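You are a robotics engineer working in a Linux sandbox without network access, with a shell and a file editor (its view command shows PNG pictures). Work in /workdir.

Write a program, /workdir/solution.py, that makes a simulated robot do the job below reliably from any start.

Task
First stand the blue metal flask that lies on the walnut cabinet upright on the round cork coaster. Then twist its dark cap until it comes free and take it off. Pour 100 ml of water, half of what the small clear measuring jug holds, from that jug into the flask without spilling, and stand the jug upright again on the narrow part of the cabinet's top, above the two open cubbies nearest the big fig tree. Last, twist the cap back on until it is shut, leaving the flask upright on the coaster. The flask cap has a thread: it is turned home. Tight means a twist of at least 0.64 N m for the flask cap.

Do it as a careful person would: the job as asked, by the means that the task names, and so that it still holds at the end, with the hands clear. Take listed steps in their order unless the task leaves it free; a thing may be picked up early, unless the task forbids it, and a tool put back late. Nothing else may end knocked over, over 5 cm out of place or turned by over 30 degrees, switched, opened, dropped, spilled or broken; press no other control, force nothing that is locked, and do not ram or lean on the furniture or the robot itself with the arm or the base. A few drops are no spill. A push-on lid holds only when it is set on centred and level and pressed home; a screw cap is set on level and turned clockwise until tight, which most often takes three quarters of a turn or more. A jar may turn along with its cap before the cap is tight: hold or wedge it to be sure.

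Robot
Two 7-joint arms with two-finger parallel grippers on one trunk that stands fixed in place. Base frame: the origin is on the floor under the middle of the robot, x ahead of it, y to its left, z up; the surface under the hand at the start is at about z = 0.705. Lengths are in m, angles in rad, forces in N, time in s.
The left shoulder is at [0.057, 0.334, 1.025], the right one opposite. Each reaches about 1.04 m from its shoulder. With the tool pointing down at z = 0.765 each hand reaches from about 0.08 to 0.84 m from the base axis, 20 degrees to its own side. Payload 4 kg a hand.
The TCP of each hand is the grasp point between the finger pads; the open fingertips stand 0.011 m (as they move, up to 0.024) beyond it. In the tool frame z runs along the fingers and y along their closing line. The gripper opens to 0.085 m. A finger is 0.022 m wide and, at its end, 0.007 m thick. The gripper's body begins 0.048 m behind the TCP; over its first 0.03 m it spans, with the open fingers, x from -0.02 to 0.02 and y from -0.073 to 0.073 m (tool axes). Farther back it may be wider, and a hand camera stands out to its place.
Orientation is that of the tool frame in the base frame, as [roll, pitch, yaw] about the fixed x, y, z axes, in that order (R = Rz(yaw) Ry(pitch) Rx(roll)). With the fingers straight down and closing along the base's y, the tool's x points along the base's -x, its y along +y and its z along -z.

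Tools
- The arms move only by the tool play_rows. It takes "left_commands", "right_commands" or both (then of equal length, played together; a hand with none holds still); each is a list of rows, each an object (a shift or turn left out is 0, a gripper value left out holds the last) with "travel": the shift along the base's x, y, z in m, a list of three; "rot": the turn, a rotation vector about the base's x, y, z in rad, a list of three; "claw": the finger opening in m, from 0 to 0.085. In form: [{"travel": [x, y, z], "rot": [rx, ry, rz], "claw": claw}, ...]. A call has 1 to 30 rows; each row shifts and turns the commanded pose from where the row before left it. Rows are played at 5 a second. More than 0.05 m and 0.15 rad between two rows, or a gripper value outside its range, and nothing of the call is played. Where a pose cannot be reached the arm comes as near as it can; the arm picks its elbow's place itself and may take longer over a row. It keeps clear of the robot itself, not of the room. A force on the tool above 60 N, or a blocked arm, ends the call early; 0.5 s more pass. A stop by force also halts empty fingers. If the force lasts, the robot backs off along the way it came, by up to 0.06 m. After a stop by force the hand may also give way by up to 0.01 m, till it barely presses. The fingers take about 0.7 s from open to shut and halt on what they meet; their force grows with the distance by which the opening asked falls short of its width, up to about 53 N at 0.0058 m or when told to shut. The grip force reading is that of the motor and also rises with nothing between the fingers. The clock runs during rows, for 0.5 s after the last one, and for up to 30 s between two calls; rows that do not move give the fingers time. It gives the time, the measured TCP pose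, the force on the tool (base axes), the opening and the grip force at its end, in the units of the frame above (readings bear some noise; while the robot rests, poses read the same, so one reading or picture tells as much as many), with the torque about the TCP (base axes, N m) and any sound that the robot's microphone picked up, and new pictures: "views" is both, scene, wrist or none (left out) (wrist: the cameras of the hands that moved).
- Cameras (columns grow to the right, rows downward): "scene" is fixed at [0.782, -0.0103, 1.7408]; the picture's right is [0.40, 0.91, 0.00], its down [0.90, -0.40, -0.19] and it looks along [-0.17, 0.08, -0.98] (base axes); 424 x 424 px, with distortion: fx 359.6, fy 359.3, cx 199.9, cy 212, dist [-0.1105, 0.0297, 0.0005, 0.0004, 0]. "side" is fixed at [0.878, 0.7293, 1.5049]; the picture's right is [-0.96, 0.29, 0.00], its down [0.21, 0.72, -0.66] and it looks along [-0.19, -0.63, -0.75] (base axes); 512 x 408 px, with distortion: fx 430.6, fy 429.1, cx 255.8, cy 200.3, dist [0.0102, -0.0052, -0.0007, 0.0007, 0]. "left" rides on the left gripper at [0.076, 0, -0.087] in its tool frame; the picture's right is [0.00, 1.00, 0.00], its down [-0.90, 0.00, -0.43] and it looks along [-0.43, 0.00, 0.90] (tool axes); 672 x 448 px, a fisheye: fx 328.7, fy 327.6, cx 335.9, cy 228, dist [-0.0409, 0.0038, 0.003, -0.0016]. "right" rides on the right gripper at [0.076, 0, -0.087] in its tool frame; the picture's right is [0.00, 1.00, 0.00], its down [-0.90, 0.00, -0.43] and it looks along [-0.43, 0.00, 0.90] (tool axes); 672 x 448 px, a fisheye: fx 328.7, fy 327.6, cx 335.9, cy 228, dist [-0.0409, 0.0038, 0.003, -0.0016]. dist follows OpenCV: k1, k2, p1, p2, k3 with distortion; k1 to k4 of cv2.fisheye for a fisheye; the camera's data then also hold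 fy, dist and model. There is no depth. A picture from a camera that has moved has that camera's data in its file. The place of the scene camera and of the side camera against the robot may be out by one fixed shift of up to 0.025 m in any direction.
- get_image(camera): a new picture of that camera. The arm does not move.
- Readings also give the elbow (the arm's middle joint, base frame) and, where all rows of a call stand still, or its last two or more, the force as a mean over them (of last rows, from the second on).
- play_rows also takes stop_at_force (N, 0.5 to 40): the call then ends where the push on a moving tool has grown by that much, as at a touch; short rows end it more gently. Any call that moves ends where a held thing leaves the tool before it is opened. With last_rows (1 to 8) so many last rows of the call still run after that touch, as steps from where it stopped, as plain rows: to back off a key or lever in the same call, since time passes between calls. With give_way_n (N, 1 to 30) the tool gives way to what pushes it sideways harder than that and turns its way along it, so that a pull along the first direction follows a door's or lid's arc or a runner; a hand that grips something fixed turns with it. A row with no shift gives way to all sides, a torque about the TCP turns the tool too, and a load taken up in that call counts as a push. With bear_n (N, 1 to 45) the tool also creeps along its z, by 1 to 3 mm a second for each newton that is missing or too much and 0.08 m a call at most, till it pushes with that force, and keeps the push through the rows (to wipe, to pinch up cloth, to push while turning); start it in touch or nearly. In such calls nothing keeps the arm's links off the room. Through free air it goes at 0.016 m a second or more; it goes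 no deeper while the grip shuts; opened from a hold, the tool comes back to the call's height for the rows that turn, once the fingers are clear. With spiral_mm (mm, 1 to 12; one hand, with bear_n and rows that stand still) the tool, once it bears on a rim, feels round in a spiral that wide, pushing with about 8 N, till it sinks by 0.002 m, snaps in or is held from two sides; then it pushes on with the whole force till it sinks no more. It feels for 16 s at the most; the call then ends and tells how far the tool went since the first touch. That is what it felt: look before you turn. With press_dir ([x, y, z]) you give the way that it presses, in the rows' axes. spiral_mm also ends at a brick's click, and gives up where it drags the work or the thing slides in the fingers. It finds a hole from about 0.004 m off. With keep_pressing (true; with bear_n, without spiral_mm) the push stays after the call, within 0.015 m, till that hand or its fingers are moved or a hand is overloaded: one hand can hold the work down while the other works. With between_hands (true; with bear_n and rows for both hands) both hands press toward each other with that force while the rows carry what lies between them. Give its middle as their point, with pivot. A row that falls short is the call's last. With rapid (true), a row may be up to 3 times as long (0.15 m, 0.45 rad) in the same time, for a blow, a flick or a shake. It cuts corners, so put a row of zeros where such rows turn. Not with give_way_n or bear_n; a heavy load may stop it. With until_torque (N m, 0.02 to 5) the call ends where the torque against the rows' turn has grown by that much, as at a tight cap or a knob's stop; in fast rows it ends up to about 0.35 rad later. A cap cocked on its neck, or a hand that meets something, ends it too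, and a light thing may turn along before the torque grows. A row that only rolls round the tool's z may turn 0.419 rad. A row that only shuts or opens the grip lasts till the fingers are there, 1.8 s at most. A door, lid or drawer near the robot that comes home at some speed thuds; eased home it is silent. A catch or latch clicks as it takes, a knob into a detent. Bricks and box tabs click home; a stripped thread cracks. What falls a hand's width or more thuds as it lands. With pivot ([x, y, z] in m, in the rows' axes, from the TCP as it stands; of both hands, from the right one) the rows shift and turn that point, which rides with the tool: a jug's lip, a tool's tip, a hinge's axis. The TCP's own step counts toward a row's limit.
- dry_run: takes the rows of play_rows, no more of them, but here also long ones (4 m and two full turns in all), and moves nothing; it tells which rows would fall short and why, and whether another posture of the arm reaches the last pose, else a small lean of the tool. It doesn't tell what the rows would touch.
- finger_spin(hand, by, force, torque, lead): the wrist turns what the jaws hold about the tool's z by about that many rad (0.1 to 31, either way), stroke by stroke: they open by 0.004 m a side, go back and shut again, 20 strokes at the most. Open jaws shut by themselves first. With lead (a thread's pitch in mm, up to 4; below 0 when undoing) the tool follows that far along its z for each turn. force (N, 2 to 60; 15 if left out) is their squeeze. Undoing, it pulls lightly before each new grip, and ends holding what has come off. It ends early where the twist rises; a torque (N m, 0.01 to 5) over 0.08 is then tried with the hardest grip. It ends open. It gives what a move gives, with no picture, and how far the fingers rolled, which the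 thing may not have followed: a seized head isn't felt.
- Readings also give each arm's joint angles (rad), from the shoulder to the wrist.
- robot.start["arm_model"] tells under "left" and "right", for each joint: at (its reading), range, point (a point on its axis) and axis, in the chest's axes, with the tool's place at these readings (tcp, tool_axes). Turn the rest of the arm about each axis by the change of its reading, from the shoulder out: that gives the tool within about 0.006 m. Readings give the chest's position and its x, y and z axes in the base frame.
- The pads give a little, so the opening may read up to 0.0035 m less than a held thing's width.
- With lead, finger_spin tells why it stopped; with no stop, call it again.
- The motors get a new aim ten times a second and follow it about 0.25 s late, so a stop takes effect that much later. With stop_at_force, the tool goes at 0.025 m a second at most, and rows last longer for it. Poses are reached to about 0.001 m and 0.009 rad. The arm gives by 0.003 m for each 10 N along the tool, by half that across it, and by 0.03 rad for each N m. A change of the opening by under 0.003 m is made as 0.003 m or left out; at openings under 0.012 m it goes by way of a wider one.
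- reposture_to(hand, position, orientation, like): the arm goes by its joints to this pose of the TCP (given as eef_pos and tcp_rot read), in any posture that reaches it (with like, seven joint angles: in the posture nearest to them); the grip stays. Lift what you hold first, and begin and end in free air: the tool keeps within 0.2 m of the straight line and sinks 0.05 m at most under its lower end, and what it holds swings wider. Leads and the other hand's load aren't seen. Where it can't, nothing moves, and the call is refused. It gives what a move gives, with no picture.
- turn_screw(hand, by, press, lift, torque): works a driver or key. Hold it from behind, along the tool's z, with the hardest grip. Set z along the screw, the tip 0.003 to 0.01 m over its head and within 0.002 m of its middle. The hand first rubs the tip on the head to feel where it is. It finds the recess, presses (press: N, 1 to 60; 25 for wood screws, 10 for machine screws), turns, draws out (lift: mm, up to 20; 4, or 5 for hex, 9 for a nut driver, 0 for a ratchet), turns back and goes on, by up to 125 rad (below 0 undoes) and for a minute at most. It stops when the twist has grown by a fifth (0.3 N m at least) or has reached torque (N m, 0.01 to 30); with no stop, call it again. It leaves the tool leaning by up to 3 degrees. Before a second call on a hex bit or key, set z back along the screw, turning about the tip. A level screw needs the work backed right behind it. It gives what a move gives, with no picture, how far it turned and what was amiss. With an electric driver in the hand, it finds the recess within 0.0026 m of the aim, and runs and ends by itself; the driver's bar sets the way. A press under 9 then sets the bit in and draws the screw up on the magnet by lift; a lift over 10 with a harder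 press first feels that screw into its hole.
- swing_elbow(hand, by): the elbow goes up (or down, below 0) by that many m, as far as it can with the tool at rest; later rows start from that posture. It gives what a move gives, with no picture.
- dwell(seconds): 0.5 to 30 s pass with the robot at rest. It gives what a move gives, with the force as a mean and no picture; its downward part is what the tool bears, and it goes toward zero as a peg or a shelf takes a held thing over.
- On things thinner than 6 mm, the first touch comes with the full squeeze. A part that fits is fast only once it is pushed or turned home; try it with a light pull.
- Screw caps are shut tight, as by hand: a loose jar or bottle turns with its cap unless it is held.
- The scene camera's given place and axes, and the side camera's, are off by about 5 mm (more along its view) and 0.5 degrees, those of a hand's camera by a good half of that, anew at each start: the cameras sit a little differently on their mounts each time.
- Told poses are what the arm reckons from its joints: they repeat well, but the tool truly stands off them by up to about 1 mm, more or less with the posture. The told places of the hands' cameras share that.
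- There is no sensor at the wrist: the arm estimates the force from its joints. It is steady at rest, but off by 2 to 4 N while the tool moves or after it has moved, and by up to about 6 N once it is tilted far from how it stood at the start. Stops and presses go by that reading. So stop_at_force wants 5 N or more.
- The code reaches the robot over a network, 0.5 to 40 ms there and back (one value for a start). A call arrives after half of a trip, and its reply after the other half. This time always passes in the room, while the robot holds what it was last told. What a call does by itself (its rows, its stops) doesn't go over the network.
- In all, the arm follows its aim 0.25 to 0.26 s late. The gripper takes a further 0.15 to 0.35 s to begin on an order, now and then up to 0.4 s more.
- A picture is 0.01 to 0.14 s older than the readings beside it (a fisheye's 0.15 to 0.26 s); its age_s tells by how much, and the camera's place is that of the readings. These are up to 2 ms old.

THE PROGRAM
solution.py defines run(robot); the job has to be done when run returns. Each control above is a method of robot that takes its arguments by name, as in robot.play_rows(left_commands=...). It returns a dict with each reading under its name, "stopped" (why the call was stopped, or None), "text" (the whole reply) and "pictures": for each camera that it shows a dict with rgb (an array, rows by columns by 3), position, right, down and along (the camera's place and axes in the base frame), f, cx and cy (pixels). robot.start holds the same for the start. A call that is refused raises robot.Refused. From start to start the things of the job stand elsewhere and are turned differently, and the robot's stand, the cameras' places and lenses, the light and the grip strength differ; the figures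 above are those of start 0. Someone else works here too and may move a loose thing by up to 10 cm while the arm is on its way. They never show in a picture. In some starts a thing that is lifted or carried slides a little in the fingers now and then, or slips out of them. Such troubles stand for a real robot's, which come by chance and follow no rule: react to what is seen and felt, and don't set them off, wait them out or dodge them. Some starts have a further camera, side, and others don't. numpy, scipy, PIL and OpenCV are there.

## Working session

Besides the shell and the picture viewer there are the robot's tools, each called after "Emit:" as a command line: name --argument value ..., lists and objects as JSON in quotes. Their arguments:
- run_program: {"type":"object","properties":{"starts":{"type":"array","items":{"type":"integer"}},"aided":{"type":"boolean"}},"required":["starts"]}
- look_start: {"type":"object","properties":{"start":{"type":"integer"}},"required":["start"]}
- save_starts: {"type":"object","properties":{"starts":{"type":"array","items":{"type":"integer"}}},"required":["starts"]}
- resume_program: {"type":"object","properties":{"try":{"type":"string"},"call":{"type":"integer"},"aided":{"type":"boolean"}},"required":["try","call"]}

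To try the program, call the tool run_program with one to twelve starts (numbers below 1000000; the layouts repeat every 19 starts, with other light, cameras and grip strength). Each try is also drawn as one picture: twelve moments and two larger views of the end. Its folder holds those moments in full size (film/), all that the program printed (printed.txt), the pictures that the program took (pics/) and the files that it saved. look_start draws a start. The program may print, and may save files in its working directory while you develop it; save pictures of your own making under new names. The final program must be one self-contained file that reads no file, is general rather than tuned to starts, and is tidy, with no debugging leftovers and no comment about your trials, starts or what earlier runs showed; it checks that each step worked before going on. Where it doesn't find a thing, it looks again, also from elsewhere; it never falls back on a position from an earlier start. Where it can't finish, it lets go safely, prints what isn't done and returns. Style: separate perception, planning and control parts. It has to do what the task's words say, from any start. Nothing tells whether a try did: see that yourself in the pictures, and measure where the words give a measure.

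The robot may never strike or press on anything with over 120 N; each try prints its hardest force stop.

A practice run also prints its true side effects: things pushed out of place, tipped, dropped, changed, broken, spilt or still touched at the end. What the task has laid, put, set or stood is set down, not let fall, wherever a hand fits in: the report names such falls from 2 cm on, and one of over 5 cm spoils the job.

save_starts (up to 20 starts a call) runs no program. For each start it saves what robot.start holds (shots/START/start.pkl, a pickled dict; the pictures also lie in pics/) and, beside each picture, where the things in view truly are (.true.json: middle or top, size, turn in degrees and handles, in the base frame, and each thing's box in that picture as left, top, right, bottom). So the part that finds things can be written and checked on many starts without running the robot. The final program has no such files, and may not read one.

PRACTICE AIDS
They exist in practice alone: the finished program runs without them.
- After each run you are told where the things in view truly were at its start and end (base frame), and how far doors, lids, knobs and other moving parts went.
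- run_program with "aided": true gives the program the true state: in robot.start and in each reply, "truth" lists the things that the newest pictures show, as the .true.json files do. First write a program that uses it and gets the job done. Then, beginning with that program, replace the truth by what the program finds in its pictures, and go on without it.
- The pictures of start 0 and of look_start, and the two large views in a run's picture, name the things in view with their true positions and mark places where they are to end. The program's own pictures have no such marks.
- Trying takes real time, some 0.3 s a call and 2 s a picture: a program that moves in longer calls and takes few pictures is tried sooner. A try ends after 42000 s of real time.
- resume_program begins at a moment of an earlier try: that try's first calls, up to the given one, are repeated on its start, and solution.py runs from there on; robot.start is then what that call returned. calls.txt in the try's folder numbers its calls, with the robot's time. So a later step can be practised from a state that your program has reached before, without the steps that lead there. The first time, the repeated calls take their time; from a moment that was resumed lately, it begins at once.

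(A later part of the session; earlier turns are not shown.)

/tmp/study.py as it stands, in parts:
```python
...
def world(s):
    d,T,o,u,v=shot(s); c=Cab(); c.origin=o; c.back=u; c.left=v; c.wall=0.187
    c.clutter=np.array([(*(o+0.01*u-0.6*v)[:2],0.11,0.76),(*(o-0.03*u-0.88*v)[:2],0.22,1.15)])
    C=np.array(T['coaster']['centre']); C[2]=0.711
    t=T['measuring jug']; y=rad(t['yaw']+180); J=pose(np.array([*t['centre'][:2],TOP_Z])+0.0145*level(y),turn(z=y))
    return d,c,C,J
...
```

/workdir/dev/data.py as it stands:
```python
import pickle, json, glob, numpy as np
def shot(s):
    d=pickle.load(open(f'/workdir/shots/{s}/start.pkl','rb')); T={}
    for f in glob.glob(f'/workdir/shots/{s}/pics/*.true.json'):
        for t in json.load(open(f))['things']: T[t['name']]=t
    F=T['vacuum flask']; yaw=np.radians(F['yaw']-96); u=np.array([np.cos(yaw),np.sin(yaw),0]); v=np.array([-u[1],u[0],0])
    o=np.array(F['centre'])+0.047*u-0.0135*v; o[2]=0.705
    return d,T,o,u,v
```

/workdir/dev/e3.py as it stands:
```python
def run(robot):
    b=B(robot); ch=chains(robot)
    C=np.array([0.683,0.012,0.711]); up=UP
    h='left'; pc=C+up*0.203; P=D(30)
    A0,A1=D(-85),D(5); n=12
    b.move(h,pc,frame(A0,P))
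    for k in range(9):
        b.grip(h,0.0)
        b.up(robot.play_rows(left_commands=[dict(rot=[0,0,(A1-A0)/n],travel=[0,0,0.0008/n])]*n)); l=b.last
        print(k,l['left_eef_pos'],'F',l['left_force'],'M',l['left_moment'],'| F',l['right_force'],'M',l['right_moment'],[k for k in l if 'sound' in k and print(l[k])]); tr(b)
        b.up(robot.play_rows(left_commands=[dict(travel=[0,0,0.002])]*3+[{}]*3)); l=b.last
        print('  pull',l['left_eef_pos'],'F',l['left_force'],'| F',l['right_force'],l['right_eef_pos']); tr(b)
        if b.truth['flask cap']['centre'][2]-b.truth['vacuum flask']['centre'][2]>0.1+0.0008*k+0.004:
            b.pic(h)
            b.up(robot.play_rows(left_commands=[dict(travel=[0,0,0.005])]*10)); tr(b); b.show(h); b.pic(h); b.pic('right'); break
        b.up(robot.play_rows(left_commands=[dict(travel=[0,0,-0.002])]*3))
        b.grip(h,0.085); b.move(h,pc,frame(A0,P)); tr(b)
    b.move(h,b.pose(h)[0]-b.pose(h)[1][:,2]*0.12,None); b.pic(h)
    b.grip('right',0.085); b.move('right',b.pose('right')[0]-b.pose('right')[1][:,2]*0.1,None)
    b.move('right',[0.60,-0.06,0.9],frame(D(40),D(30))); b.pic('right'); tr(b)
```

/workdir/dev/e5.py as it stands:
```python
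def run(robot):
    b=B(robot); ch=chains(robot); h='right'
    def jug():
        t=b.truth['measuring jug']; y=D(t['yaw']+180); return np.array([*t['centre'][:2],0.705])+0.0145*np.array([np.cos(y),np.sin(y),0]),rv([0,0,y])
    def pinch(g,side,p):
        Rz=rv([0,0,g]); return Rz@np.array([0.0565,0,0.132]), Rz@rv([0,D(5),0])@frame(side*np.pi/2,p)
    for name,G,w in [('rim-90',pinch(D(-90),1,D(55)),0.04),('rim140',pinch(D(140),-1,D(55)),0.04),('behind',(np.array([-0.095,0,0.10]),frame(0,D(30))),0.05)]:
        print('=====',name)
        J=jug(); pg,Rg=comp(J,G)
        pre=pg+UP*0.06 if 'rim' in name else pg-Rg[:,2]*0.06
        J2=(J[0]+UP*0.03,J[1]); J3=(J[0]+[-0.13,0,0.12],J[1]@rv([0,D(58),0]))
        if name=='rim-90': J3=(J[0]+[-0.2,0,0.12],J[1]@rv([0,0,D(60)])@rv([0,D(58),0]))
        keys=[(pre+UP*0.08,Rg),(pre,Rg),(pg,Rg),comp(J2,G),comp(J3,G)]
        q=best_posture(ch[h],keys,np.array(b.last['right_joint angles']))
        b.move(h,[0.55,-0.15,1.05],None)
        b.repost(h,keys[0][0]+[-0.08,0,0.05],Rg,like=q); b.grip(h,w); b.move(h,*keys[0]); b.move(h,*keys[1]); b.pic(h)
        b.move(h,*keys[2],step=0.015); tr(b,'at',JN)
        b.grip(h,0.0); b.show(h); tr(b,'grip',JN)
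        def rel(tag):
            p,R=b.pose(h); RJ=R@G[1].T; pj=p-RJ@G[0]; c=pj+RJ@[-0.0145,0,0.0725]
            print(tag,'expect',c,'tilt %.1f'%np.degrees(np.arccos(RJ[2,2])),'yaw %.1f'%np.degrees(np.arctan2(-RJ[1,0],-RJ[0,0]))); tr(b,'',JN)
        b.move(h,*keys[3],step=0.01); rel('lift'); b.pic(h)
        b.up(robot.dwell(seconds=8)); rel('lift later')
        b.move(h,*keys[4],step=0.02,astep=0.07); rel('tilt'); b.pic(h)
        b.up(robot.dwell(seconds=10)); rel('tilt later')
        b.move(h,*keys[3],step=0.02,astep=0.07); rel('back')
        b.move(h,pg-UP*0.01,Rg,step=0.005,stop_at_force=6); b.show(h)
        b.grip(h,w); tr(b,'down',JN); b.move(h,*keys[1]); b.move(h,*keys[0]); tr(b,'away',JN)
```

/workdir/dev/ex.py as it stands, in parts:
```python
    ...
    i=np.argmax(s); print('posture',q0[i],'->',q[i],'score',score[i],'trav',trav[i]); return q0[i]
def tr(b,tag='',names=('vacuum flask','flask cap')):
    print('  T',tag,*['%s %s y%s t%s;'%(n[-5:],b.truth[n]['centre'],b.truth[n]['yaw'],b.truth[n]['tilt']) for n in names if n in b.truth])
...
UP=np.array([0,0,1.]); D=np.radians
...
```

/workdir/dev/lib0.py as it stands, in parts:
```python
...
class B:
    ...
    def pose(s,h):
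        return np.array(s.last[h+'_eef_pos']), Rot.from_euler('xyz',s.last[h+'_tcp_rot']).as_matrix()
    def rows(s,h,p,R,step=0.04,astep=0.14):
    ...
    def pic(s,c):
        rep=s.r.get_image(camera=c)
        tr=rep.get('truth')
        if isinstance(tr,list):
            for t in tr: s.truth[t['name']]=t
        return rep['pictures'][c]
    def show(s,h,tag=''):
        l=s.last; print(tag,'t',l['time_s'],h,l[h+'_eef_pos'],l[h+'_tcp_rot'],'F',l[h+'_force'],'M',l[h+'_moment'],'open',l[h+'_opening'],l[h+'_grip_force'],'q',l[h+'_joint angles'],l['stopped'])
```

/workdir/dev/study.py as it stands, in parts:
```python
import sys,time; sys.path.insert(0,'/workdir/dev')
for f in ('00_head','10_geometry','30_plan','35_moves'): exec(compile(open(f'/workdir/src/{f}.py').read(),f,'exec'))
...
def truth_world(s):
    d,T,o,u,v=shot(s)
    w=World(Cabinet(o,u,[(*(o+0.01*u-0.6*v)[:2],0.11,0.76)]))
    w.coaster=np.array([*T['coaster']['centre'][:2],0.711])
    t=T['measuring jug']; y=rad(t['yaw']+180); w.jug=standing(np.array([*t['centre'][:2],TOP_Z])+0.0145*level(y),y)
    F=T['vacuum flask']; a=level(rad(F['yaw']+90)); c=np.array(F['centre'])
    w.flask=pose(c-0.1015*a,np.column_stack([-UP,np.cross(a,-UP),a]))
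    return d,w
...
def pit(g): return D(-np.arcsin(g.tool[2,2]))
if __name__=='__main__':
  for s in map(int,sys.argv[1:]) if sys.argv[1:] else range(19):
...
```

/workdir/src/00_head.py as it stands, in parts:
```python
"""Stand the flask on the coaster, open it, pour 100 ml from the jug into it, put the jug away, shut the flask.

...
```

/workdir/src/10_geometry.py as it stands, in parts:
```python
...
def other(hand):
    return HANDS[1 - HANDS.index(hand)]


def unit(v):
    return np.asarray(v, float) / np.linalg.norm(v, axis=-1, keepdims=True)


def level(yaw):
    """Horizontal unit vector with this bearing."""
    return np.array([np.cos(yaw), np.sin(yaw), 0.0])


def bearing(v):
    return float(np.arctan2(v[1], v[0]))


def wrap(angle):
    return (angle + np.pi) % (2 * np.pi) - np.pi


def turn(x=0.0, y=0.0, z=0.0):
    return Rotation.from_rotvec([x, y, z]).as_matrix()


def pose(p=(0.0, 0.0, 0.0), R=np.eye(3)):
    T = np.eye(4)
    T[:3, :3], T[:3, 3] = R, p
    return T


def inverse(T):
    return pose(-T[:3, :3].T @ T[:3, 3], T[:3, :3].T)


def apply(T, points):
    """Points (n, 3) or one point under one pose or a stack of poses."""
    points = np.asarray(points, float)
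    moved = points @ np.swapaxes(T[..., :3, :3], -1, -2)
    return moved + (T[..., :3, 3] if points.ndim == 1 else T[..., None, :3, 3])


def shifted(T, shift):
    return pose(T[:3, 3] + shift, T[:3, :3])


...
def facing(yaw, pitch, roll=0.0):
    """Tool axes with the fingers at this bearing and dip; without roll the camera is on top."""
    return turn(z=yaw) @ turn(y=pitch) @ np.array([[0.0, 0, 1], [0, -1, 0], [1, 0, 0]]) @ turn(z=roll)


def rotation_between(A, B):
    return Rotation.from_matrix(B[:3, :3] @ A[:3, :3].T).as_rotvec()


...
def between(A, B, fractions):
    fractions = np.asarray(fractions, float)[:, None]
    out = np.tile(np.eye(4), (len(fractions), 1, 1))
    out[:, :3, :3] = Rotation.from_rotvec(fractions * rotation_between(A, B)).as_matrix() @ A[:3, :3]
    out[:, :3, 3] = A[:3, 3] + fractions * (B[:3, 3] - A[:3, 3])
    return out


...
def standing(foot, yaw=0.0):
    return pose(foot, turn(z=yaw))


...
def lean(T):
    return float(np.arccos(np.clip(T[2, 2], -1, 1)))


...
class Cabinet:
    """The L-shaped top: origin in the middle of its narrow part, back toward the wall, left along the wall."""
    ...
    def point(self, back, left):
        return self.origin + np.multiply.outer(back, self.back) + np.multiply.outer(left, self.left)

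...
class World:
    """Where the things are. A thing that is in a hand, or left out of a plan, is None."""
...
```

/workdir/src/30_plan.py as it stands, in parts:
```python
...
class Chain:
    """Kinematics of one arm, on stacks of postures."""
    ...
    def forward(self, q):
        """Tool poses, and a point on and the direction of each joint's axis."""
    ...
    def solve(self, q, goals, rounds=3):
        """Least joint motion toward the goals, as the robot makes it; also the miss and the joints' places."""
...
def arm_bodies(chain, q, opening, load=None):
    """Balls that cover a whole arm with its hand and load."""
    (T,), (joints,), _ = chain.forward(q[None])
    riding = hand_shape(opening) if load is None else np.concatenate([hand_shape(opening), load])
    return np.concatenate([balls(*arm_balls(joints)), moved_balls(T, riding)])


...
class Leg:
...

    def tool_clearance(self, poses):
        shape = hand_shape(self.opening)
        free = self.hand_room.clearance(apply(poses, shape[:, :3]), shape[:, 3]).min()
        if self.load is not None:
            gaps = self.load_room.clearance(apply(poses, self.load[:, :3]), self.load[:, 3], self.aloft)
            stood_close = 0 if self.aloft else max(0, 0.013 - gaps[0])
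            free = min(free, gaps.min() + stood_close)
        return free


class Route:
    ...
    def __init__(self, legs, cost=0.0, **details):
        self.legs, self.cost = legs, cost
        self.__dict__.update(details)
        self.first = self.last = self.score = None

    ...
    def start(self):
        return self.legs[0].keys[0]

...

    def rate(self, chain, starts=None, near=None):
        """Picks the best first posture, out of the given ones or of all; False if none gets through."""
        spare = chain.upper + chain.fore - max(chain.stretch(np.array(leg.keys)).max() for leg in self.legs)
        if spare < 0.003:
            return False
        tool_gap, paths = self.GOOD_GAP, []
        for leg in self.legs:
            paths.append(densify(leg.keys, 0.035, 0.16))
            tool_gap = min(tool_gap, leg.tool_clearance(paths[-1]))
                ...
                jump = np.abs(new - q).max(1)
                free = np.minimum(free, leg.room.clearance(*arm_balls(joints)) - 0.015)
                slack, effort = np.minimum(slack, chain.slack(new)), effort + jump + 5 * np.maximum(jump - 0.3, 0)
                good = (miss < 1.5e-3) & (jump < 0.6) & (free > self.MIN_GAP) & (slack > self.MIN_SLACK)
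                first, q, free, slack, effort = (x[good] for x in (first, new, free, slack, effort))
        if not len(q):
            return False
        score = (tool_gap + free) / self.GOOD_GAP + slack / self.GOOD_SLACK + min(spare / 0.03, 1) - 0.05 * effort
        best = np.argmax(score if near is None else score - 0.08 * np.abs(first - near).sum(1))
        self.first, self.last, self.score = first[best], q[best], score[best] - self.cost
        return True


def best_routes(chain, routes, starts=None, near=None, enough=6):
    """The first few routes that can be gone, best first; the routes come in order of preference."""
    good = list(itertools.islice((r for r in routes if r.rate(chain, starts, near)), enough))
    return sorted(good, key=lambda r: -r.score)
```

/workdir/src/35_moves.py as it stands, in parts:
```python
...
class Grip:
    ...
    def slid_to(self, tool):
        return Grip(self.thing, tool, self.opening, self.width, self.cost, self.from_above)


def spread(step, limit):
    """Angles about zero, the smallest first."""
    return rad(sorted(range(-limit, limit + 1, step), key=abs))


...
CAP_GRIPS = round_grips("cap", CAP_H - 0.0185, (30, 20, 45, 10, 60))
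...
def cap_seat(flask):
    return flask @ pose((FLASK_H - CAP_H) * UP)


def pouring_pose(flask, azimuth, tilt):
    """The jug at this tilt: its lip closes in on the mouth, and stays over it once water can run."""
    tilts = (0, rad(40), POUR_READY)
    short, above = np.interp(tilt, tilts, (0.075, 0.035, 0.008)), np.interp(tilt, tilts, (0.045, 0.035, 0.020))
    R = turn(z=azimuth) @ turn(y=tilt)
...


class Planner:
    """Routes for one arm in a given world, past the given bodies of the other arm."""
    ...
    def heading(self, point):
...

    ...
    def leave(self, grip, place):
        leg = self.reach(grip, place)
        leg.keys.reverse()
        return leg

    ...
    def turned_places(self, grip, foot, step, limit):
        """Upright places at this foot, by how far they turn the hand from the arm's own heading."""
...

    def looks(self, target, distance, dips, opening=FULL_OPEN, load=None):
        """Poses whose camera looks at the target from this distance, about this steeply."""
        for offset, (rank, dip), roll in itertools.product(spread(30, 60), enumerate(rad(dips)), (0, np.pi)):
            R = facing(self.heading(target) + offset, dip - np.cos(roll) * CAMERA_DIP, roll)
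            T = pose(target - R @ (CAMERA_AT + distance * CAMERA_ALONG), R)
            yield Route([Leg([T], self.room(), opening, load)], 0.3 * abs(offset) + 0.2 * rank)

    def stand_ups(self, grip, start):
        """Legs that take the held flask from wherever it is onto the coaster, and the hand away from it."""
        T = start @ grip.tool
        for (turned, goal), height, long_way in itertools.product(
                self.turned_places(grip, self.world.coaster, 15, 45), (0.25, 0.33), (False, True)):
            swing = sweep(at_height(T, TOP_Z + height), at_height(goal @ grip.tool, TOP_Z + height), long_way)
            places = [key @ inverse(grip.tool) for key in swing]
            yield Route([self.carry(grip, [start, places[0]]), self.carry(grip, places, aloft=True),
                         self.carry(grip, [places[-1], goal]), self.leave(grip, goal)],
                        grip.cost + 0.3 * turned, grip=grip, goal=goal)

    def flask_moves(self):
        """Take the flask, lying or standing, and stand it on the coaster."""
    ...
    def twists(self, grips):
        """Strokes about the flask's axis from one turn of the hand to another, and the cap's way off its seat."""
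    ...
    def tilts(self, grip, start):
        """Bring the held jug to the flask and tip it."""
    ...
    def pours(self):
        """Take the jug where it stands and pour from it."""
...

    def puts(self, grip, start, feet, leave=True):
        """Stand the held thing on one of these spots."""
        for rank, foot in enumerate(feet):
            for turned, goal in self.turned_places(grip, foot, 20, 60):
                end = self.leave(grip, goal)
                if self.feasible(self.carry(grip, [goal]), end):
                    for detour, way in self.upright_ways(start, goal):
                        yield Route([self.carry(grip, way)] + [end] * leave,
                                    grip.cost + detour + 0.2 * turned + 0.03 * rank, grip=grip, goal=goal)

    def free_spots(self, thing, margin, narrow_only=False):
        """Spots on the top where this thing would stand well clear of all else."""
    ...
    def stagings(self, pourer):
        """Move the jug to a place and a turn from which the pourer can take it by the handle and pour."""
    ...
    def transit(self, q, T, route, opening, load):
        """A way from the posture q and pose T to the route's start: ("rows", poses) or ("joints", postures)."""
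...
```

```bash
cd /workdir && cat > src/40_control.py <<'E'
# ----------------------------------------------------------------------------------------------
# Control: moving the arms and checking that they got there
# ----------------------------------------------------------------------------------------------

class Trouble(Exception):
    """A step did not work."""


class Lost(Trouble):
    """The held thing is no longer in the hand."""


# Paces: the largest shift (m) and turn (rad) of one row.
FREE, LOADED, LEVEL, NEAR, CREEP = (0.045, 0.14), (0.03, 0.12), (0.02, 0.08), (0.012, 0.06), (0.003, 0.03)


def paced(keys, pace):
    """Poses for rows through the keys, easing in and out of each bend."""
    poses, run = [], [keys[0]]
    for A, B, C in zip(keys, keys[1:], [*keys[2:], None]):
        run.append(B)
        if C is None or np.linalg.norm(B[:3, 3] - A[:3, 3] - (C[:3, 3] - B[:3, 3])) > 0.005:
            ends = np.cumsum([0] + [max(np.divide(gap(*pair), pace)) + 1e-9 for pair in zip(run, run[1:])])
            if ends[-1] > 0.02:
                weights = np.minimum(1, 0.4 * (1 + np.arange(int(np.ceil(ends[-1] + 1.6)))))
                weights = np.minimum(weights, weights[::-1])
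                for s in np.cumsum(weights) / weights.sum() * ends[-1]:
                    i = min(np.searchsorted(ends, s), len(ends) - 1) - 1
                    poses.extend(between(run[i], run[i + 1], [(s - ends[i]) / (ends[i + 1] - ends[i])]))
            run = [B]
    return poses


class Arm:
    """One arm: its readings, the pose it was last told, and what it holds."""

    def __init__(self, robot, hand, arms):
        self.robot, self.hand, self.arms = robot, hand, arms
        self.chain = Chain(robot.start, hand)
        self.read(robot.start)
        self.aim, self.grip = self.pose, None

    def read(self, reply):
        def reading(name):
            return np.array(reply[f"{self.hand}_{name}"], float)
        self.pose = pose(reading("eef_pos"), Rotation.from_euler("xyz", reading("tcp_rot")).as_matrix())
        self.q, self.force, self.moment = reading("joint angles"), reading("force"), reading("moment")
        self.opening = float(reading("opening"))

    def call(self, control, **arguments):
        reply = getattr(self.robot, control)(**arguments)
        for arm in self.arms.values():
            arm.read(reply)
        return reply["stopped"]

    @property
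    def load(self):
        return self.grip and self.grip.load

    @property
    def held(self):
        """Pose of the held thing."""
        return self.pose @ inverse(self.grip.tool)

    def bodies(self):
        return arm_bodies(self.chain, self.q, self.opening, self.load)

    def holds(self, grip):
        return 0.6 * grip.width - 0.002 < self.opening < grip.width + 0.007

    def play(self, poses, **options):
        """One row to each pose; tells why the robot stopped, if it did."""
        for k in range(0, len(poses), 30):
            part = [self.aim, *poses[k:k + 30]]
            rows = [{"travel": (B[:3, 3] - A[:3, 3]).tolist(), "rot": rotation_between(A, B).tolist()}
                    for A, B in zip(part, part[1:])]
            stopped = self.call("play_rows", **{self.hand + "_commands": rows}, **options)
            self.aim = self.pose if stopped else part[-1]
            if self.grip and not self.holds(self.grip):
                thing, self.grip = self.grip.thing, None
                raise Lost(f"the {thing} slipped out of the {self.hand} hand")
            if stopped:
                return stopped
        return None

    def move(self, keys, pace):
        """Goes through the keys and makes sure of the last."""
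        stopped = self.play(paced([self.aim, *keys], pace))
        distance, angle = gap(self.pose, keys[-1])
        if not stopped and (distance > 0.004 or angle > 0.04) and distance < 0.04:
            self.aim = self.pose
            stopped = self.play(paced([self.aim, keys[-1]], NEAR))
            distance, angle = gap(self.pose, keys[-1])
        if stopped or distance > 0.008 or angle > 0.06:
            self.aim = self.pose
            raise Trouble(f"the {self.hand} hand did not get where it should: {stopped or 'out of reach'}")

    def reposture(self, stops, goal):
        """Goes by the joints through these postures, in pieces short enough to keep to the checked path."""
        postures = [q for a, b in zip(stops, stops[1:])
                    for q in np.linspace(a, b, 2 + int(np.abs(b - a).max() / 1.6))[1:]]
        for q, T in zip(postures, [*self.chain.forward(np.array(postures))[0][:-1], goal]):
            try:
                stopped = self.call("reposture_to", hand=self.hand, position=T[:3, 3].tolist(), like=q.tolist(),
                                    orientation=Rotation.from_matrix(T[:3, :3]).as_euler("xyz").tolist())
            except self.robot.Refused as refusal:
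                stopped = str(refusal)
            self.aim = self.pose if stopped else T
            if stopped:
                raise Trouble(f"the {self.hand} arm could not change its posture: {stopped}")

    def claw(self, opening):
        if abs(opening - self.opening) > 0.002:
            self.call("play_rows", **{self.hand + "_commands": [{"claw": opening}]})

    def close(self, grip):
        """Shuts the fingers; True if they hold something of the right width."""
        self.claw(0.0)
        self.grip = grip if self.holds(grip) else None
        return self.grip is not None

    def release(self):
        grip, self.grip = self.grip, None
        self.claw(grip.opening)

    def wait(self, seconds):
        self.call("dwell", seconds=seconds)

    def strokes(self, foot, grip, yaws, rise, pace):
        """Rows that turn the hand about an upright axis from one yaw to another, rising on the way."""
        count = max(2, int(np.ceil(abs(yaws[1] - yaws[0]) / pace)))
        return [cap_seat(standing(foot + f * rise * UP, yaws[0] + f * (yaws[1] - yaws[0]))) @ grip.tool
                for f in np.arange(1, count + 1) / count]
E
cat > src/50_job.py <<'E'
# ----------------------------------------------------------------------------------------------
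# The job
# ----------------------------------------------------------------------------------------------

POUR_ML = 100.0
LEAD = 0.004 / (2 * np.pi)
TIGHT_NM = 1.1


def best(routes, count=6):
    return max(itertools.islice(routes, count), key=lambda route: route.score, default=None)


class Job:
    def __init__(self, robot):
        self.robot, self.arms = robot, {}
        self.arms.update({hand: Arm(robot, hand, self.arms) for hand in HANDS})
        self.eyes = Eyes(robot, self.arms)
        self.world = self.worker = self.twister = None
        self.undone = ["stand the flask on the coaster", "take off its cap", "pour 100 ml into it",
                       "stand the jug on the narrow top", "shut the flask"]

    def run(self):
        self.survey()
        self.share_out()
        for step in (self.stand_flask, self.open_flask, self.pour, self.put_jug_away, self.shut_flask):
            self.attempt(step)
            self.undone.pop(0)

    def attempt(self, step, tries=3):
        for left in reversed(range(tries)):
            try:
                return step()
            except Trouble as trouble:
                print(f"{step.__name__}: {trouble}")
                if not left:
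                    raise

    # Moving about and looking

    def partner(self, arm):
        return self.arms[other(arm.hand)]

    def planner(self, arm, **changes):
        return Planner(arm.chain, self.world.but(**changes), self.partner(arm).bodies())

    def travel(self, arm, routes):
        """Goes to the start of the first of these routes to which there is a way."""
        for route in routes:
            way = self.planner(arm).transit(arm.q, arm.aim, route, arm.opening, arm.load)
            if way and way[0] == "rows":
                arm.move(way[1][1:], LOADED if arm.grip else FREE)
            elif way:
                arm.reposture(way[1], route.start)
            if way:
                return route
        raise Trouble(f"the {arm.hand} hand finds no way")

    def look_at(self, arm, target, distance, dips, outward=0.0):
        looks = self.planner(arm).looks(target, distance, dips, outward, arm.opening, arm.load)
        self.travel(arm, best_routes(arm.chain, looks, near=arm.q, enough=10))

    def stand_by(self, arm):
        """Takes a hand out of the way, to where its camera sees the coaster and what stands on it."""
        reach = np.linalg.norm(self.world.coaster[:2] - arm.chain.shoulder[:2])
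        self.look_at(arm, self.world.coaster, max(0.5, reach - 0.5), (48, 38, 58), rad(25))

    def refresh(self, thing, *arms):
        """Finds a thing anew: with these hands' cameras, else with all cameras, else from other places."""
        cameras = [arm.hand for arm in arms]
        found = self.eyes.locate(thing, self.world, cameras) if cameras else None
        free = [arm for arm in self.arms.values() if not (arm.grip and arm.grip.thing != "cap")]
        for arm, left in [(None, 0), *itertools.product(free, (-0.2, 0.1, -0.45))]:
            if found is not None:
                break
            if arm:
                try:
                    self.look_at(arm, self.world.cabinet.point(0, left), 0.45, (60, 45))
                except Trouble:
                    continue
            found = self.eyes.locate(thing, self.world, self.eyes.cameras)
        if found is None:
            raise Trouble(f"the {thing} is not to be seen")
        setattr(self.world, thing, found)
        return found

    def take(self, arm, thing, plan):
        """Goes to a thing, looks again whether it is still there, and grips it; plan() offers the routes."""
        for _ in range(5):
            routes = plan()
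            if not routes:
                raise Trouble(f"the {arm.hand} hand cannot reach the {thing}")
            route = self.travel(arm, routes)
            arm.claw(route.grip.opening)
            before = getattr(self.world, thing)
            now = self.refresh(thing, arm)
            distance, angle = gap(before, now)
            if distance > 0.015 or angle > rad(10):
                continue
            T = now @ inverse(before) @ route.legs[0].keys[-1]
            arm.move([route.grip.before(T), T], NEAR)
            if arm.close(route.grip):
                setattr(self.world, thing, None)
                return route
            arm.claw(route.grip.opening)
            arm.move([route.grip.before(T)], NEAR)
        raise Trouble(f"the {thing} could not be gripped")

    def onward(self, arm, routes, what):
        """The best of these routes from the posture that the arm is in."""
        route = best(best_routes(arm.chain, routes, arm.q))
        if route is None:
            raise Trouble(f"there is no way to {what}")
        return route

    def track(self, arm):
        """Measures how the held thing sits in the fingers."""
        seen = self.eyes.track(arm.grip.thing, self.world, arm)
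        if seen is not None:
            arm.grip = arm.grip.slid_to(inverse(seen) @ arm.pose)
        return seen is not None

    def set_down(self, arm, goal, release=True):
        """Lowers the held thing, which hangs over its goal, until the top bears it."""
        self.track(arm)
        T = goal @ arm.grip.tool
        arm.move([shifted(T, 0.03 * UP), shifted(T, 0.008 * UP)], NEAR)
        arm.play(paced([arm.aim, shifted(T, -0.001 * UP)], CREEP))
        setattr(self.world, arm.grip.thing, goal if arm.grip.thing == "jug" else standing(goal[:3, 3]))
        if release:
            self.let_go(arm)

    def let_go(self, arm):
        grip = arm.grip
        arm.release()
        arm.move([grip.before(arm.aim)], NEAR)

    def carry_to(self, arm, route, release=True):
        """Follows a route whose first leg carries the held thing upright to its goal."""
        arm.move(route.legs[0].keys[1:-1], LEVEL)
        self.set_down(arm, route.goal, release)

    # Survey, and who does what

    def survey(self):
        self.world = World(self.eyes.cabinet())
        for thing in ("coaster", "flask", "jug"):
            found = self.eyes.locate(thing, self.world, None)
            setattr(self.world, thing, found)
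        for thing in ("coaster", "flask", "jug"):
            if getattr(self.world, thing) is None:
                self.refresh(thing)
        jug = self.world.jug[:3, 3]
        arm = min(self.arms.values(), key=lambda a: np.linalg.norm(a.chain.shoulder - jug))
        self.look_at(arm, jug + 0.08 * UP, 0.30, (65, 55, 45))
        self.refresh("jug", arm)

    def twist_plans(self, world, worker, grips=CAP_GRIPS, elsewhere=True):
        """Ways for one hand to hold the flask, on the coaster if possible, each with the other hand's strokes."""
        holding, chain = Planner(worker.chain, world), self.partner(worker).chain
        stations = [None]
        if elsewhere:
            spots = holding.free_spots("flask", 0.07)
            spans = [np.linalg.norm((spots - c.shoulder)[:, :2], axis=1) for c in (worker.chain, chain)]
            stations += list(spots[np.argsort(np.maximum(*np.abs(np.array(spans) - 0.7)))[:8]])
        for station in stations:
            plans = []
            for hold in best_routes(worker.chain, holding.holds(station), near=worker.q, enough=5):
                bodies = arm_bodies(worker.chain, hold.last, hold.grip.width)
                twist = best(best_routes(chain, Planner(chain, world.but(flask=hold.goal), bodies).twists(grips), enough=4))
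                if twist:
                    hold.score += twist.score
                    plans.append(hold)
            if plans:
                return sorted(plans, key=lambda hold: -hold.score)
        return []

    def share_out(self):
        """Picks the worker, who holds the flask and pours, and clears the jug away first if that is needed."""
        stood = self.world.but(flask=standing(self.world.coaster))
        middle = self.world.coaster + self.world.jug[:3, 3]
        arms = sorted(self.arms.values(), key=lambda arm: np.linalg.norm(arm.chain.shoulder - middle / 2))
        for elsewhere, worker in itertools.product((False, True), arms):
            self.worker, self.twister = worker, self.partner(worker)
            pourer = Planner(worker.chain, stood.but(capped=False))
            if self.twist_plans(stood, worker, elsewhere=elsewhere) and (best(pourer.pours(), 1) or best(pourer.stagings(pourer), 1)):
                return
            for arm in arms:
                for move in itertools.islice(Planner(arm.chain, self.world).stagings(pourer), 3):
                    if self.twist_plans(stood.but(jug=move.goal), worker, elsewhere=elsewhere):
                        return self.attempt(lambda: self.stage_jug(arm, pourer))
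        raise Trouble("the things are out of reach")

    def stage_jug(self, arm, pourer):
        """Stands the jug where the worker can take it by the handle and pour."""
        def plan():
            return sorted(itertools.islice(self.planner(arm).stagings(pourer), 3), key=lambda route: -route.score)
        if not arm.grip:
            goal = self.take(arm, "jug", plan).goal
        self.carry_to(arm, self.onward(arm, self.planner(arm).puts(arm.grip, arm.held, [goal]), "move the jug"))

    # The steps

    def on_coaster(self):
        flask = self.world.flask
        return lean(flask) < rad(5) and np.linalg.norm((flask[:3, 3] - self.world.coaster)[:2]) < 0.012

    def stand_flask(self):
        options = [(best(Planner(arm.chain, self.world).flask_moves()), arm) for arm in self.arms.values()]
        options = [(route.score + 0.5 * (arm is self.twister), arm) for route, arm in options if route]
        if not options:
            raise Trouble("the flask is out of reach")
        arm = max(options, key=lambda option: option[0])[1]
        self.stand_by(self.partner(arm))
        self.take(arm, "flask", lambda: sorted(itertools.islice(self.planner(arm).flask_moves(), 6), key=lambda r: -r.score))
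        route = self.onward(arm, self.planner(arm).stand_ups(arm.grip, arm.held), "the coaster")
        arm.move([key for leg in route.legs[:2] for key in leg.keys[1:]], LOADED)
        coaster = self.refresh("coaster", self.partner(arm))
        route = self.onward(arm, self.planner(arm).puts(arm.grip, arm.held, [coaster]), "the coaster")
        self.carry_to(arm, route)
        self.refresh("flask", arm)
        if not self.on_coaster():
            raise Trouble("the flask does not stand on the coaster")

    def hold_flask(self, grips):
        """The worker grips the flask, and takes it to where the twister can work if that is not the coaster."""
        worker = self.worker
        route = self.take(worker, "flask", lambda: self.twist_plans(self.world, worker, grips))
        if len(route.legs) > 1:
            onward = self.planner(worker).puts(worker.grip, worker.held, [route.goal], False)
            self.carry_to(worker, self.onward(worker, onward, "where both hands reach"), release=False)
        self.world.flask = standing(worker.held[:3, 3])

    def leave_flask(self):
        """The worker lets go of the flask on the coaster."""
        worker = self.worker
        if np.linalg.norm((self.world.flask[:3, 3] - self.world.coaster)[:2]) > 0.015:
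            self.world.flask = None
            coaster = self.refresh("coaster", self.twister)
            self.carry_to(worker, self.onward(worker, self.planner(worker).puts(worker.grip, worker.held, [coaster]), "the coaster"))
        else:
            self.let_go(worker)
        self.refresh("flask", worker)

    def twist_routes(self, grips):
        return best_routes(self.twister.chain, self.planner(self.twister).twists(grips), near=self.twister.q)

    def cap_is_loose(self):
        """Pulls the cap a little: the other hand feels whether the flask comes along."""
        twister, worker = self.twister, self.worker
        rest, height, force = twister.aim, worker.pose[2, 3], twister.force[2]
        twister.play(paced([rest, shifted(rest, 0.007 * UP)], CREEP))
        print("pull", worker.pose[2, 3] - height, twister.force[2] - force, twister.pose[2, 3] - twister.aim[2, 3])
        if worker.pose[2, 3] - height < 0.0008 and twister.force[2] - force > -5:
            return True
        twister.play(paced([twister.aim, rest], CREEP))
        return False

    def open_flask(self):
        twister = self.twister
        self.stand_by(twister)
        self.hold_flask(CAP_GRIPS)
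        route = self.travel(twister, self.twist_routes(CAP_GRIPS))
        foot = self.refresh("flask", twister)[:3, 3]
        grip, (low, high), self.turned, tested = route.grip, route.yaws, 0.0, rad(90)
        twister.claw(FULL_OPEN)
        T = cap_seat(standing(foot, low)) @ grip.tool
        twister.move([grip.before(T), T], NEAR)
        while True:
            if self.turned > 8 * np.pi or not twister.close(grip):
                raise Trouble("the cap does not come off")
            rise = LEAD * (high - low)
            twister.play(twister.strokes(foot, grip, (low, high), rise, 0.13))
            self.turned += high - low
            foot = foot + rise * UP
            if self.turned - tested > rad(65):
                tested = self.turned
                if self.cap_is_loose():
                    break
            twister.release()
            twister.play(twister.strokes(foot, grip, (high, low), 0.0, 0.14))
        print("turned", np.degrees(self.turned))
        self.world.capped = False
        twister.move([shifted(twister.aim, 0.045 * UP)], NEAR)
        twister.move([shifted(twister.aim, -0.13 * level(high))], LOADED)
        self.eyes.locate("flask", self.world, [twister.hand])
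        self.track(twister)
        self.stand_by(twister)
        self.leave_flask()

    def pour(self):
        worker = self.worker
        self.refresh("jug")
        for _ in range(2):
            if not best(self.planner(worker).pours(), 1):
                self.stage_jug(worker, self.planner(worker))
        def plan():
            return sorted(self.planner(worker).pours(), key=lambda route: -route.score)
        self.take(worker, "jug", plan)
        worker.move([shifted(worker.aim, 0.03 * UP - 0.005 * self.world.cabinet.back)], NEAR)
        self.track(worker)
        route = self.onward(worker, self.planner(worker).tilts(worker.grip, worker.held), "pour")
        worker.move(route.legs[0].keys[1:], LEVEL)
        flask = self.refresh("flask", self.twister)
        self.track(worker)
        self.tip(flask, route.azimuth)

    def tip(self, flask, azimuth):
        worker = self.worker
        def keys(*tilts):
            return [pouring_pose(flask, azimuth, rad(tilt)) @ worker.grip.tool for tilt in tilts]
        worker.move(keys(0, 20, 40, 50), LEVEL)
        self.track(worker)
        worker.move(keys(40, 20, 0), LEVEL)

    def put_jug_away(self):
        worker, cabinet = self.worker, self.world.cabinet
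        planner = self.planner(worker)
        spots = sorted(planner.free_spots("jug", 0.085, True), key=lambda spot: np.linalg.norm(spot - cabinet.point(-0.02, 0.08)))
        routes = best_routes(worker.chain, planner.puts(worker.grip, worker.held, spots), worker.q, enough=20)
        def leaves_room(route):
            return self.twist_plans(self.world.but(jug=route.goal, capped=True), worker, [self.twister.grip], False)
        route = next(filter(leaves_room, routes[::3]), best(routes))
        if route is None:
            raise Trouble("there is no place for the jug")
        self.carry_to(worker, route)
        self.refresh("jug", worker)

    def shut_flask(self):
        twister = self.twister
        self.track(twister)
        self.hold_flask([twister.grip])
        route = self.travel(twister, [route.reversed() for route in self.twist_routes([twister.grip])])
        foot = self.refresh("flask", twister)[:3, 3]
        self.track(twister)
        grip, (low, high) = twister.grip, route.yaws
        foot = foot + LEAD * self.turned * UP
        T = cap_seat(standing(foot, high)) @ grip.tool
        twister.move([shifted(T, 0.04 * UP)], LEVEL)
        twister.move([shifted(T, 0.022 * UP)], NEAR)
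        stopped = twister.play(paced([twister.aim, shifted(T, -0.002 * UP)], CREEP), stop_at_force=10)
        print("set on", stopped, twister.force, twister.pose[2, 3] - T[2, 3])
        self.world.capped = True
        turned = 0.0
        while True:
            drop = LEAD * (high - low)
            m0, w0 = twister.moment[2], self.worker.moment[2]
            stopped = twister.play(twister.strokes(foot - 0.001 * UP, grip, (high, low), -drop, 0.08), until_torque=TIGHT_NM)
            yaw = bearing(twister.pose[:3, 2])
            turned += wrap(high - yaw)
            print("stroke", stopped, np.degrees(turned), twister.moment[2] - m0, self.worker.moment[2] - w0, twister.force)
            foot = foot - drop * UP * (turned < self.turned)
            twister.release()
            if stopped or turned > 6 * np.pi:
                break
            twister.play(twister.strokes(foot, grip, (low, high), 0.0, 0.14))
            if not twister.close(grip):
                raise Trouble("the cap is not on the flask")
        twister.move([grip.before(twister.aim)], NEAR)
        self.stand_by(twister)
        self.leave_flask()
        self.stand_by(self.worker)


def run(robot):
    job = Job(robot)
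    try:
        job.run()
    except Trouble as trouble:
        print(f"Stopped: {trouble}. Not done: {'; '.join(job.undone)}.")
E
python3 - <<'E'
p='/workdir/src/35_moves.py'; s=open(p).read()
s=s.replace('''    def looks(self, target, distance, dips, opening=FULL_OPEN, load=None):''','''    def looks(self, target, distance, dips, outward, opening, load):''')
s=s.replace('''            R = facing(self.heading(target) + offset, dip - np.cos(roll) * CAMERA_DIP, roll)''','''            R = facing(self.heading(target) + self.chain.inward * outward + offset, dip - np.cos(roll) * CAMERA_DIP, roll)''')
s=s.replace("itertools.product(spread(30, 60), enumerate(rad(dips)), (0, np.pi)):","itertools.product(spread(25, 50), enumerate(rad(dips)), rolls):")
s=s.replace('''about this steeply."""
''','''about this steeply."""
        rolls = (0, np.pi) if load is None else (0,)
''')
s=s.replace('''    def puts(self, grip, start, feet, leave=True):
        """Stand the held thing on one of these spots."""
        for rank, foot in enumerate(feet):
            for turned, goal in self.turned_places(grip, foot, 20, 60):''','''    def puts(self, grip, start, goals, leave=True):
        """Stand the held thing on one of these goals: whole poses, or spots where any turn will do."""
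        for rank, spot in enumerate(goals):
            for turned, goal in [(0.0, spot)] if spot.ndim == 2 else self.turned_places(grip, spot, 15, 60):''')
open(p,'w').write(s)
p='/workdir/src/30_plan.py'; s=open(p).read()
s=s.replace('''    def rate(self, chain, starts''','''    def reversed(self):
        back = copy.copy(self)
        back.legs, back.first, back.last = [leg.reversed() for leg in self.legs[::-1]], self.last, self.first
        return back

    def rate(self, chain, starts''')
s=s.replace('''    def tool_clearance(self, poses):''','''    def reversed(self):
        back = copy.copy(self)
        back.keys = self.keys[::-1]
        return back

    def tool_clearance(self, poses):''')
s=s.replace('''        best = np.argmax(score if near is None else score - 0.08 * np.abs(first - near).sum(1))
        self.first, self.last, self.score = first[best], q[best], score[best] - self.cost''','''        away = np.zeros(len(q)) if near is None else 0.08 * np.abs(first - near).sum(1)
        k = np.argmax(score - away)
        self.first, self.last, self.score, self.away = first[k], q[k], score[k] - self.cost, away[k]''')
s=s.replace("self.first = self.last = self.score = None","self.first = self.last = self.score = self.away = None")
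s=s.replace("return sorted(good, key=lambda r: -r.score)","return sorted(good, key=lambda route: route.away - route.score)")
open(p,'w').write(s)
p='/workdir/src/35_moves.py'; s=open(p).read()
s=s.replace('''        leg = self.reach(grip, place)
        leg.keys.reverse()
        return leg''','''        return self.reach(grip, place).reversed()''')
open(p,'w').write(s)
E
cat > dev/aided.py <<'E'
# ---- development only: truth in place of perception, and a log of views ----
import pickle, time as _time
DEV_LOG=[]
class Spy:
    def __init__(s, robot):
        s.r=robot; s.start=robot.start; s.Refused=robot.Refused; s.truth={}; s.t=0; s.n=0; s.note(robot.start); s.prev={}
    def note(s, rep):
        if isinstance(rep.get('truth'),list):
            for t in rep['truth']: s.truth[t['name']]=t
        s.t=rep.get('time_s',s.t)
    def __getattr__(s, name):
        f=getattr(s.r,name)
        def call(**kw):
            rep=f(**kw); s.note(rep); s.n+=1
            if name!='get_image':
                h=kw.get('hand') or ('left' if 'left_commands' in kw else 'right')
                rows=kw.get(h+'_commands',[])
                ch=''
                for k,t in s.truth.items():
                    if 'centre' in t:
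                        v=(tuple(t['centre']),t['yaw'],t['tilt'])
                        if s.prev.get(k)!=v: ch+=' %s%s y%.0f t%d'%(k.split()[-1],t['centre'],t['yaw'],t['tilt'])
                        s.prev[k]=v
                print('  #%d t%.1f %s %s n%d %s o%.4f F%s M%s%s%s |%s'%(s.n,s.t,name[:4],h[0],len(rows),rep[h+'_eef_pos'],rep[h+'_opening'],rep[h+'_force'],rep[h+'_moment'],' STOP '+str(rep['stopped']) if rep['stopped'] else '',''.join(' SOUND '+str(rep[k]) for k in rep if 'sound' in k),ch))
            return rep
        return call
def true_pose(T, thing, world=None):
    if thing=='coaster': return np.array([*T['coaster']['centre'][:2],TOP_Z+COASTER_H])
    if thing=='jug':
        t=T['measuring jug']; y=rad(t['yaw']+180); return standing(np.array([*t['centre'][:2],t['foot_top_z'][0] if t['foot_top_z'][0]>0.708 else TOP_Z])+0.0145*level(y),y)
    F=T['vacuum flask']; c=np.array(F['centre'])
    if F['tilt']>45:
        a=np.array(T['flask cap']['centre'])-c; a[2]=0; a=unit(a); return pose(c-0.1015*a,np.column_stack([-UP,np.cross(a,-UP),a]))
    z=c[2]-0.1015
    return standing([c[0],c[1],TOP_Z+COASTER_H if abs(z-0.711)<0.0025 else TOP_Z if abs(z-TOP_Z)<0.0025 else z])
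class Eyes:
    def __init__(s, robot, arms): s.robot,s.arms=robot,arms; s.cameras=list(robot.start['pictures']); s.log('start',None,robot.start['pictures'])
    def log(s, tag, guess, pics, hand=None):
        if not isinstance(pics,dict): pics={c:s.robot.get_image(camera=c)['pictures'].get(c) for c in pics}
        if not any(p is not None for p in pics.values()): return
        k=len(DEV_LOG); DEV_LOG.append(tag); print('  look',k,tag,list(pics))
        with open('look%03d.pkl'%k,'wb') as f:
            pickle.dump(dict(tag=tag,guess=guess,hand=hand,truth=dict(s.robot.truth),t=s.robot.t,pics={c:dict(p,rgb=cv2.imencode('.png',p['rgb'])[1]) for c,p in pics.items()},
                arms={h:dict(pose=a.pose,q=a.q,opening=a.opening,grip=a.grip and (a.grip.thing,a.grip.tool)) for h,a in s.arms.items()}),f)
    def cabinet(s):
        T=s.robot.truth; t=T['narrow walnut top']; o=np.array(t['top']); u=level(rad(t['yaw']+90))
        if u@o<0: u=-u
        return Cabinet(o,u,[(*(o+0.01*u-0.6*np.cross(UP,u))[:2],0.11,0.76)])
    def locate(s, thing, world, cameras):
        if cameras: s.log('locate '+thing,getattr(world,thing),cameras)
        return true_pose(s.robot.truth,thing)
    def track(s, thing, world, arm):
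        s.log('track '+thing,arm.held,[arm.hand] if thing=='cap' else list(HANDS),arm.hand)
        return None
_run=run
def run(robot):
    t0=_time.time()
    try: _run(Spy(robot))
    finally: print('real %.0f s'%(_time.time()-t0))
E
cat > dev/mock.py <<'E'
"""kinematic stand-in for the robot, to try the job's logic offline"""
import sys,io,contextlib,time,traceback; sys.path.insert(0,'/workdir/dev')
from data import shot
for f in ('src/00_head','src/10_geometry','src/30_plan','src/35_moves','src/40_control','src/50_job','dev/aided'): exec(compile(open(f'/workdir/{f}.py').read(),f,'exec'))
class Refused(Exception): pass
class Mock:
    Refused=Refused
    def __init__(s,k,rnd=None):
        d,T,o,u,v=shot(k); s.T=T; s.ch={h:Chain(d,h) for h in HANDS}; s.t=0
        s.q={h:np.array(d[h+'_joint angles']) for h in HANDS}; s.aim={h:s.fk(h) for h in HANDS}; s.op={h:0.085 for h in HANDS}; s.held={h:None for h in HANDS}
        s.P={'flask':true_pose(T,'flask'),'jug':true_pose(T,'jug')}; s.C=true_pose(T,'coaster'); s.screw=0.0
        if rnd is not None:
            cab=Cabinet(o,u)
            while True:
                C=cab.point(rnd.uniform(-0.137,0.11),rnd.uniform(-0.3,-0.1)); J=cab.point(rnd.uniform(-0.12,0.12),rnd.uniform(-0.34,-0.18)); y=rnd.uniform(-np.pi,np.pi)
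                H=J-0.1*level(y)
                if np.linalg.norm(C-J)>0.14 and np.linalg.norm(C-H)>0.075 and (H-o)@u<0.18 and (J+0.071*level(y)-o)@u<0.19: break
            s.C=C+COASTER_H*UP; s.P['jug']=standing(J,y)
        s.P['cap']=cap_seat(s.P['flask']); s.start=dict(d,**s.reply()); s.start['pictures']={c:None for c in d['pictures']}
    def fk(s,h): return s.ch[h].forward(s.q[h][None])[0][0]
    def reply(s,stopped=None):
        r=dict(stopped=stopped,time_s=s.t,pictures={})
        for h in HANDS:
            T=s.fk(h); r.update({h+'_eef_pos':T[:3,3].round(4).tolist(),h+'_tcp_rot':Rotation.from_matrix(T[:3,:3]).as_euler('xyz').tolist(),h+'_joint angles':s.q[h].tolist(),h+'_opening':s.op[h],h+'_moment':[0,0,0],
               h+'_force':[0,0,-8 if s.held[h] and s.held[h][0]=='cap' and s.screw<rad(500) and (T@s.held[h][1])[2,3]-s.P['cap'][2,3]>0.004 else 0]})
        F,J=s.P['flask'],s.P['jug']; jc=apply(J,(-0.0145,0,0.0725))
        r['truth']=[dict(name='vacuum flask',centre=apply(F,(0,0,0.1015)).round(4).tolist(),yaw=0,tilt=np.degrees(lean(F))),dict(name='flask cap',centre=apply(s.P['cap'],(0,0,0.02)).round(4).tolist(),yaw=0,tilt=0),
            dict(name='coaster',centre=s.C.tolist(),yaw=0,tilt=0),dict(name='measuring jug',centre=jc.round(4).tolist(),yaw=np.degrees(bearing(-J[:3,0])),tilt=np.degrees(lean(J)),foot_top_z=[J[2,3],0]),s.T['narrow walnut top']]
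        return r
    def carry(s,h):
        if s.held[h]:
            n,G=s.held[h]; new=s.fk(h)@G
            if n=='cap' and np.linalg.norm(new[:3,3]-cap_seat(s.P['flask'])[:3,3])<0.012:
                d=wrap(bearing(new[:3,0])-bearing(s.P['cap'][:3,0])); s.screw=min(s.screw+d,rad(520))
                if s.screw<rad(500): new=pose(cap_seat(s.P['flask'])[:3,3]+LEAD*s.screw*UP,new[:3,:3])
            if n=='flask' and s.screw<rad(500): s.P['cap']=new@inverse(s.P['flask'])@s.P['cap']
            s.P[n]=new
    def play_rows(s,left_commands=None,right_commands=None,until_torque=None,**kw):
        h='left' if left_commands else 'right'; rows=left_commands or right_commands; assert len(rows)<=30
        for r in rows:
            tr,ro=np.array(r.get('travel',[0,0,0.])),np.array(r.get('rot',[0,0,0.])); assert np.linalg.norm(tr)<=0.05 and np.linalg.norm(ro)<=0.15,r
            s.aim[h]=pose(s.aim[h][:3,3]+tr,turn(*ro)@s.aim[h][:3,:3]); s.q[h]=s.ch[h].solve(s.q[h][None],s.aim[h],4)[0][0]; s.t+=0.2; s.carry(h)
            if until_torque and s.screw<0: s.aim[h]=s.fk(h); return s.reply('torque')
            if 'claw' in r:
                s.t+=1; s.op[h]=r['claw']; T=s.fk(h); p=T[:3,3]
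                if r['claw']>0: s.held[h]=None; continue
                c,f,j=(apply(inverse(s.P[n]),p) for n in ('cap','flask','jug'))
                n,w=('cap',0.065) if np.hypot(*c[:2])<0.02 and 0<c[2]<0.04 else ('flask',0.065) if np.hypot(*f[:2])<0.02 and 0<f[2]<0.18 else ('jug',0.0072) if abs(np.hypot(*j[:2])-0.057)<0.008 else ('jug',0.01 if abs(T[:3,1]@s.P['jug'][:3,0])>0.7 else 0.021) if abs(j[0]+0.095)<0.012 and abs(j[1])<0.012 else (None,0)
                s.op[h]=w; s.held[h]=n and (n,inverse(T)@s.P[n])
        s.t+=0.5; return s.reply()
    def reposture_to(s,hand,position,orientation,like):
        T=pose(position,Rotation.from_euler('xyz',orientation).as_matrix()); q,miss,_=s.ch[hand].solve(np.array([like]),T,6); assert miss[0]<2e-3
        s.q[hand]=q[0]; s.aim[hand]=T; s.t+=4; s.carry(hand); return s.reply()
    def dwell(s,seconds): s.t+=seconds; return s.reply()
    def get_image(s,camera): return s.reply()
if __name__=='__main__':
    for a in sys.argv[1:]:
        if a=='-v': continue
        k=int(a); m=Mock(k%19,np.random.default_rng(k) if k>=19 else None); out=io.StringIO(); t0=time.time()
        with contextlib.redirect_stdout(out):
            try: run(m)
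            except Exception: print(traceback.format_exc())
        L=out.getvalue().splitlines()
        if '-v' in sys.argv: print('\n'.join(l[:170] for l in L))
        print(k,'sim %.0f real %.0f repo %d'%(m.t,time.time()-t0,sum(' repo ' in l for l in L)),[l for l in L if not l.startswith(('  #','pull','stroke','set on','real','turned'))],flush=True)
E
export OMP_NUM_THREADS=1 OPENBLAS_NUM_THREADS=1; python3 dev/mock.py -v 0 | cut -c1-150 | tail -130
```

```text
  #1 t1.7 play r n6 [0.6773, -0.1736, 0.9575] o0.0850 F[0, 0, 0] M[0, 0, 0] | flask[0.763, 0.182, 0.738] y0 t90 cap[0.6645, 0.1721, 0.738] y0 t0 coast
  #3 t3.6 play r n7 [0.4752, -0.1021, 1.0207] o0.0850 F[0, 0, 0] M[0, 0, 0] |
  #4 t5.7 play l n8 [0.675, 0.1732, 0.8247] o0.0850 F[0, 0, 0] M[0, 0, 0] |
  #6 t8.2 play l n10 [0.7247, 0.1782, 0.738] o0.0850 F[0, 0, 0] M[0, 0, 0] |
  #7 t9.9 play l n1 [0.7247, 0.1782, 0.738] o0.0650 F[0, 0, 0] M[0, 0, 0] |
  #8 t16.4 play l n30 [0.6887, 0.0348, 0.955] o0.0650 F[0, 0, 0] M[0, 0, 0] | flask[0.6926, 0.0471, 0.9188] y0 t19 cap[0.6828, 0.0154, 1.0121] y0 t0
  #9 t17.7 play l n4 [0.683, 0.012, 0.955] o0.0650 F[0, 0, 0] M[0, 0, 0] | flask[0.6831, 0.012, 0.9166] y0 t0 cap[0.6831, 0.0121, 1.0156] y0 t0
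  #13 t20.6 play l n12 [0.683, 0.012, 0.859] o0.0650 F[0, 0, 0] M[0, 0, 0] | flask[0.6831, 0.012, 0.8206] y0 t0 cap[0.6831, 0.0121, 0.9196] y0 t0
  #14 t22.1 play l n5 [0.683, 0.012, 0.85] o0.0650 F[0, 0, 0] M[0, 0, 0] | flask[0.6831, 0.012, 0.8116] y0 t0 cap[0.6831, 0.0121, 0.9106] y0 t0
  #15 t23.8 play l n1 [0.683, 0.012, 0.85] o0.0850 F[0, 0, 0] M[0, 0, 0] | flask[0.6831, 0.012, 0.8116] y0 t0
  #16 t26.3 play l n10 [0.6059, 0.0514, 0.9] o0.0850 F[0, 0, 0] M[0, 0, 0] |
  #18 t31.4 play l n23 [0.5373, 0.1989, 1.0208] o0.0850 F[0, 0, 0] M[0, 0, 0] |
open_flask: the right hand finds no way
open_flask: the right hand finds no way
open_flask: the right hand finds no way
Stopped: the right hand finds no way. Not done: take off its cap; pour 100 ml into it; stand the jug on the narrow top; shut the flask.
real 6 s
0 sim 31 real 6 repo 0 ['open_flask: the right hand finds no way', 'open_flask: the right hand finds no way', 'open_flask: the right hand finds no way
```

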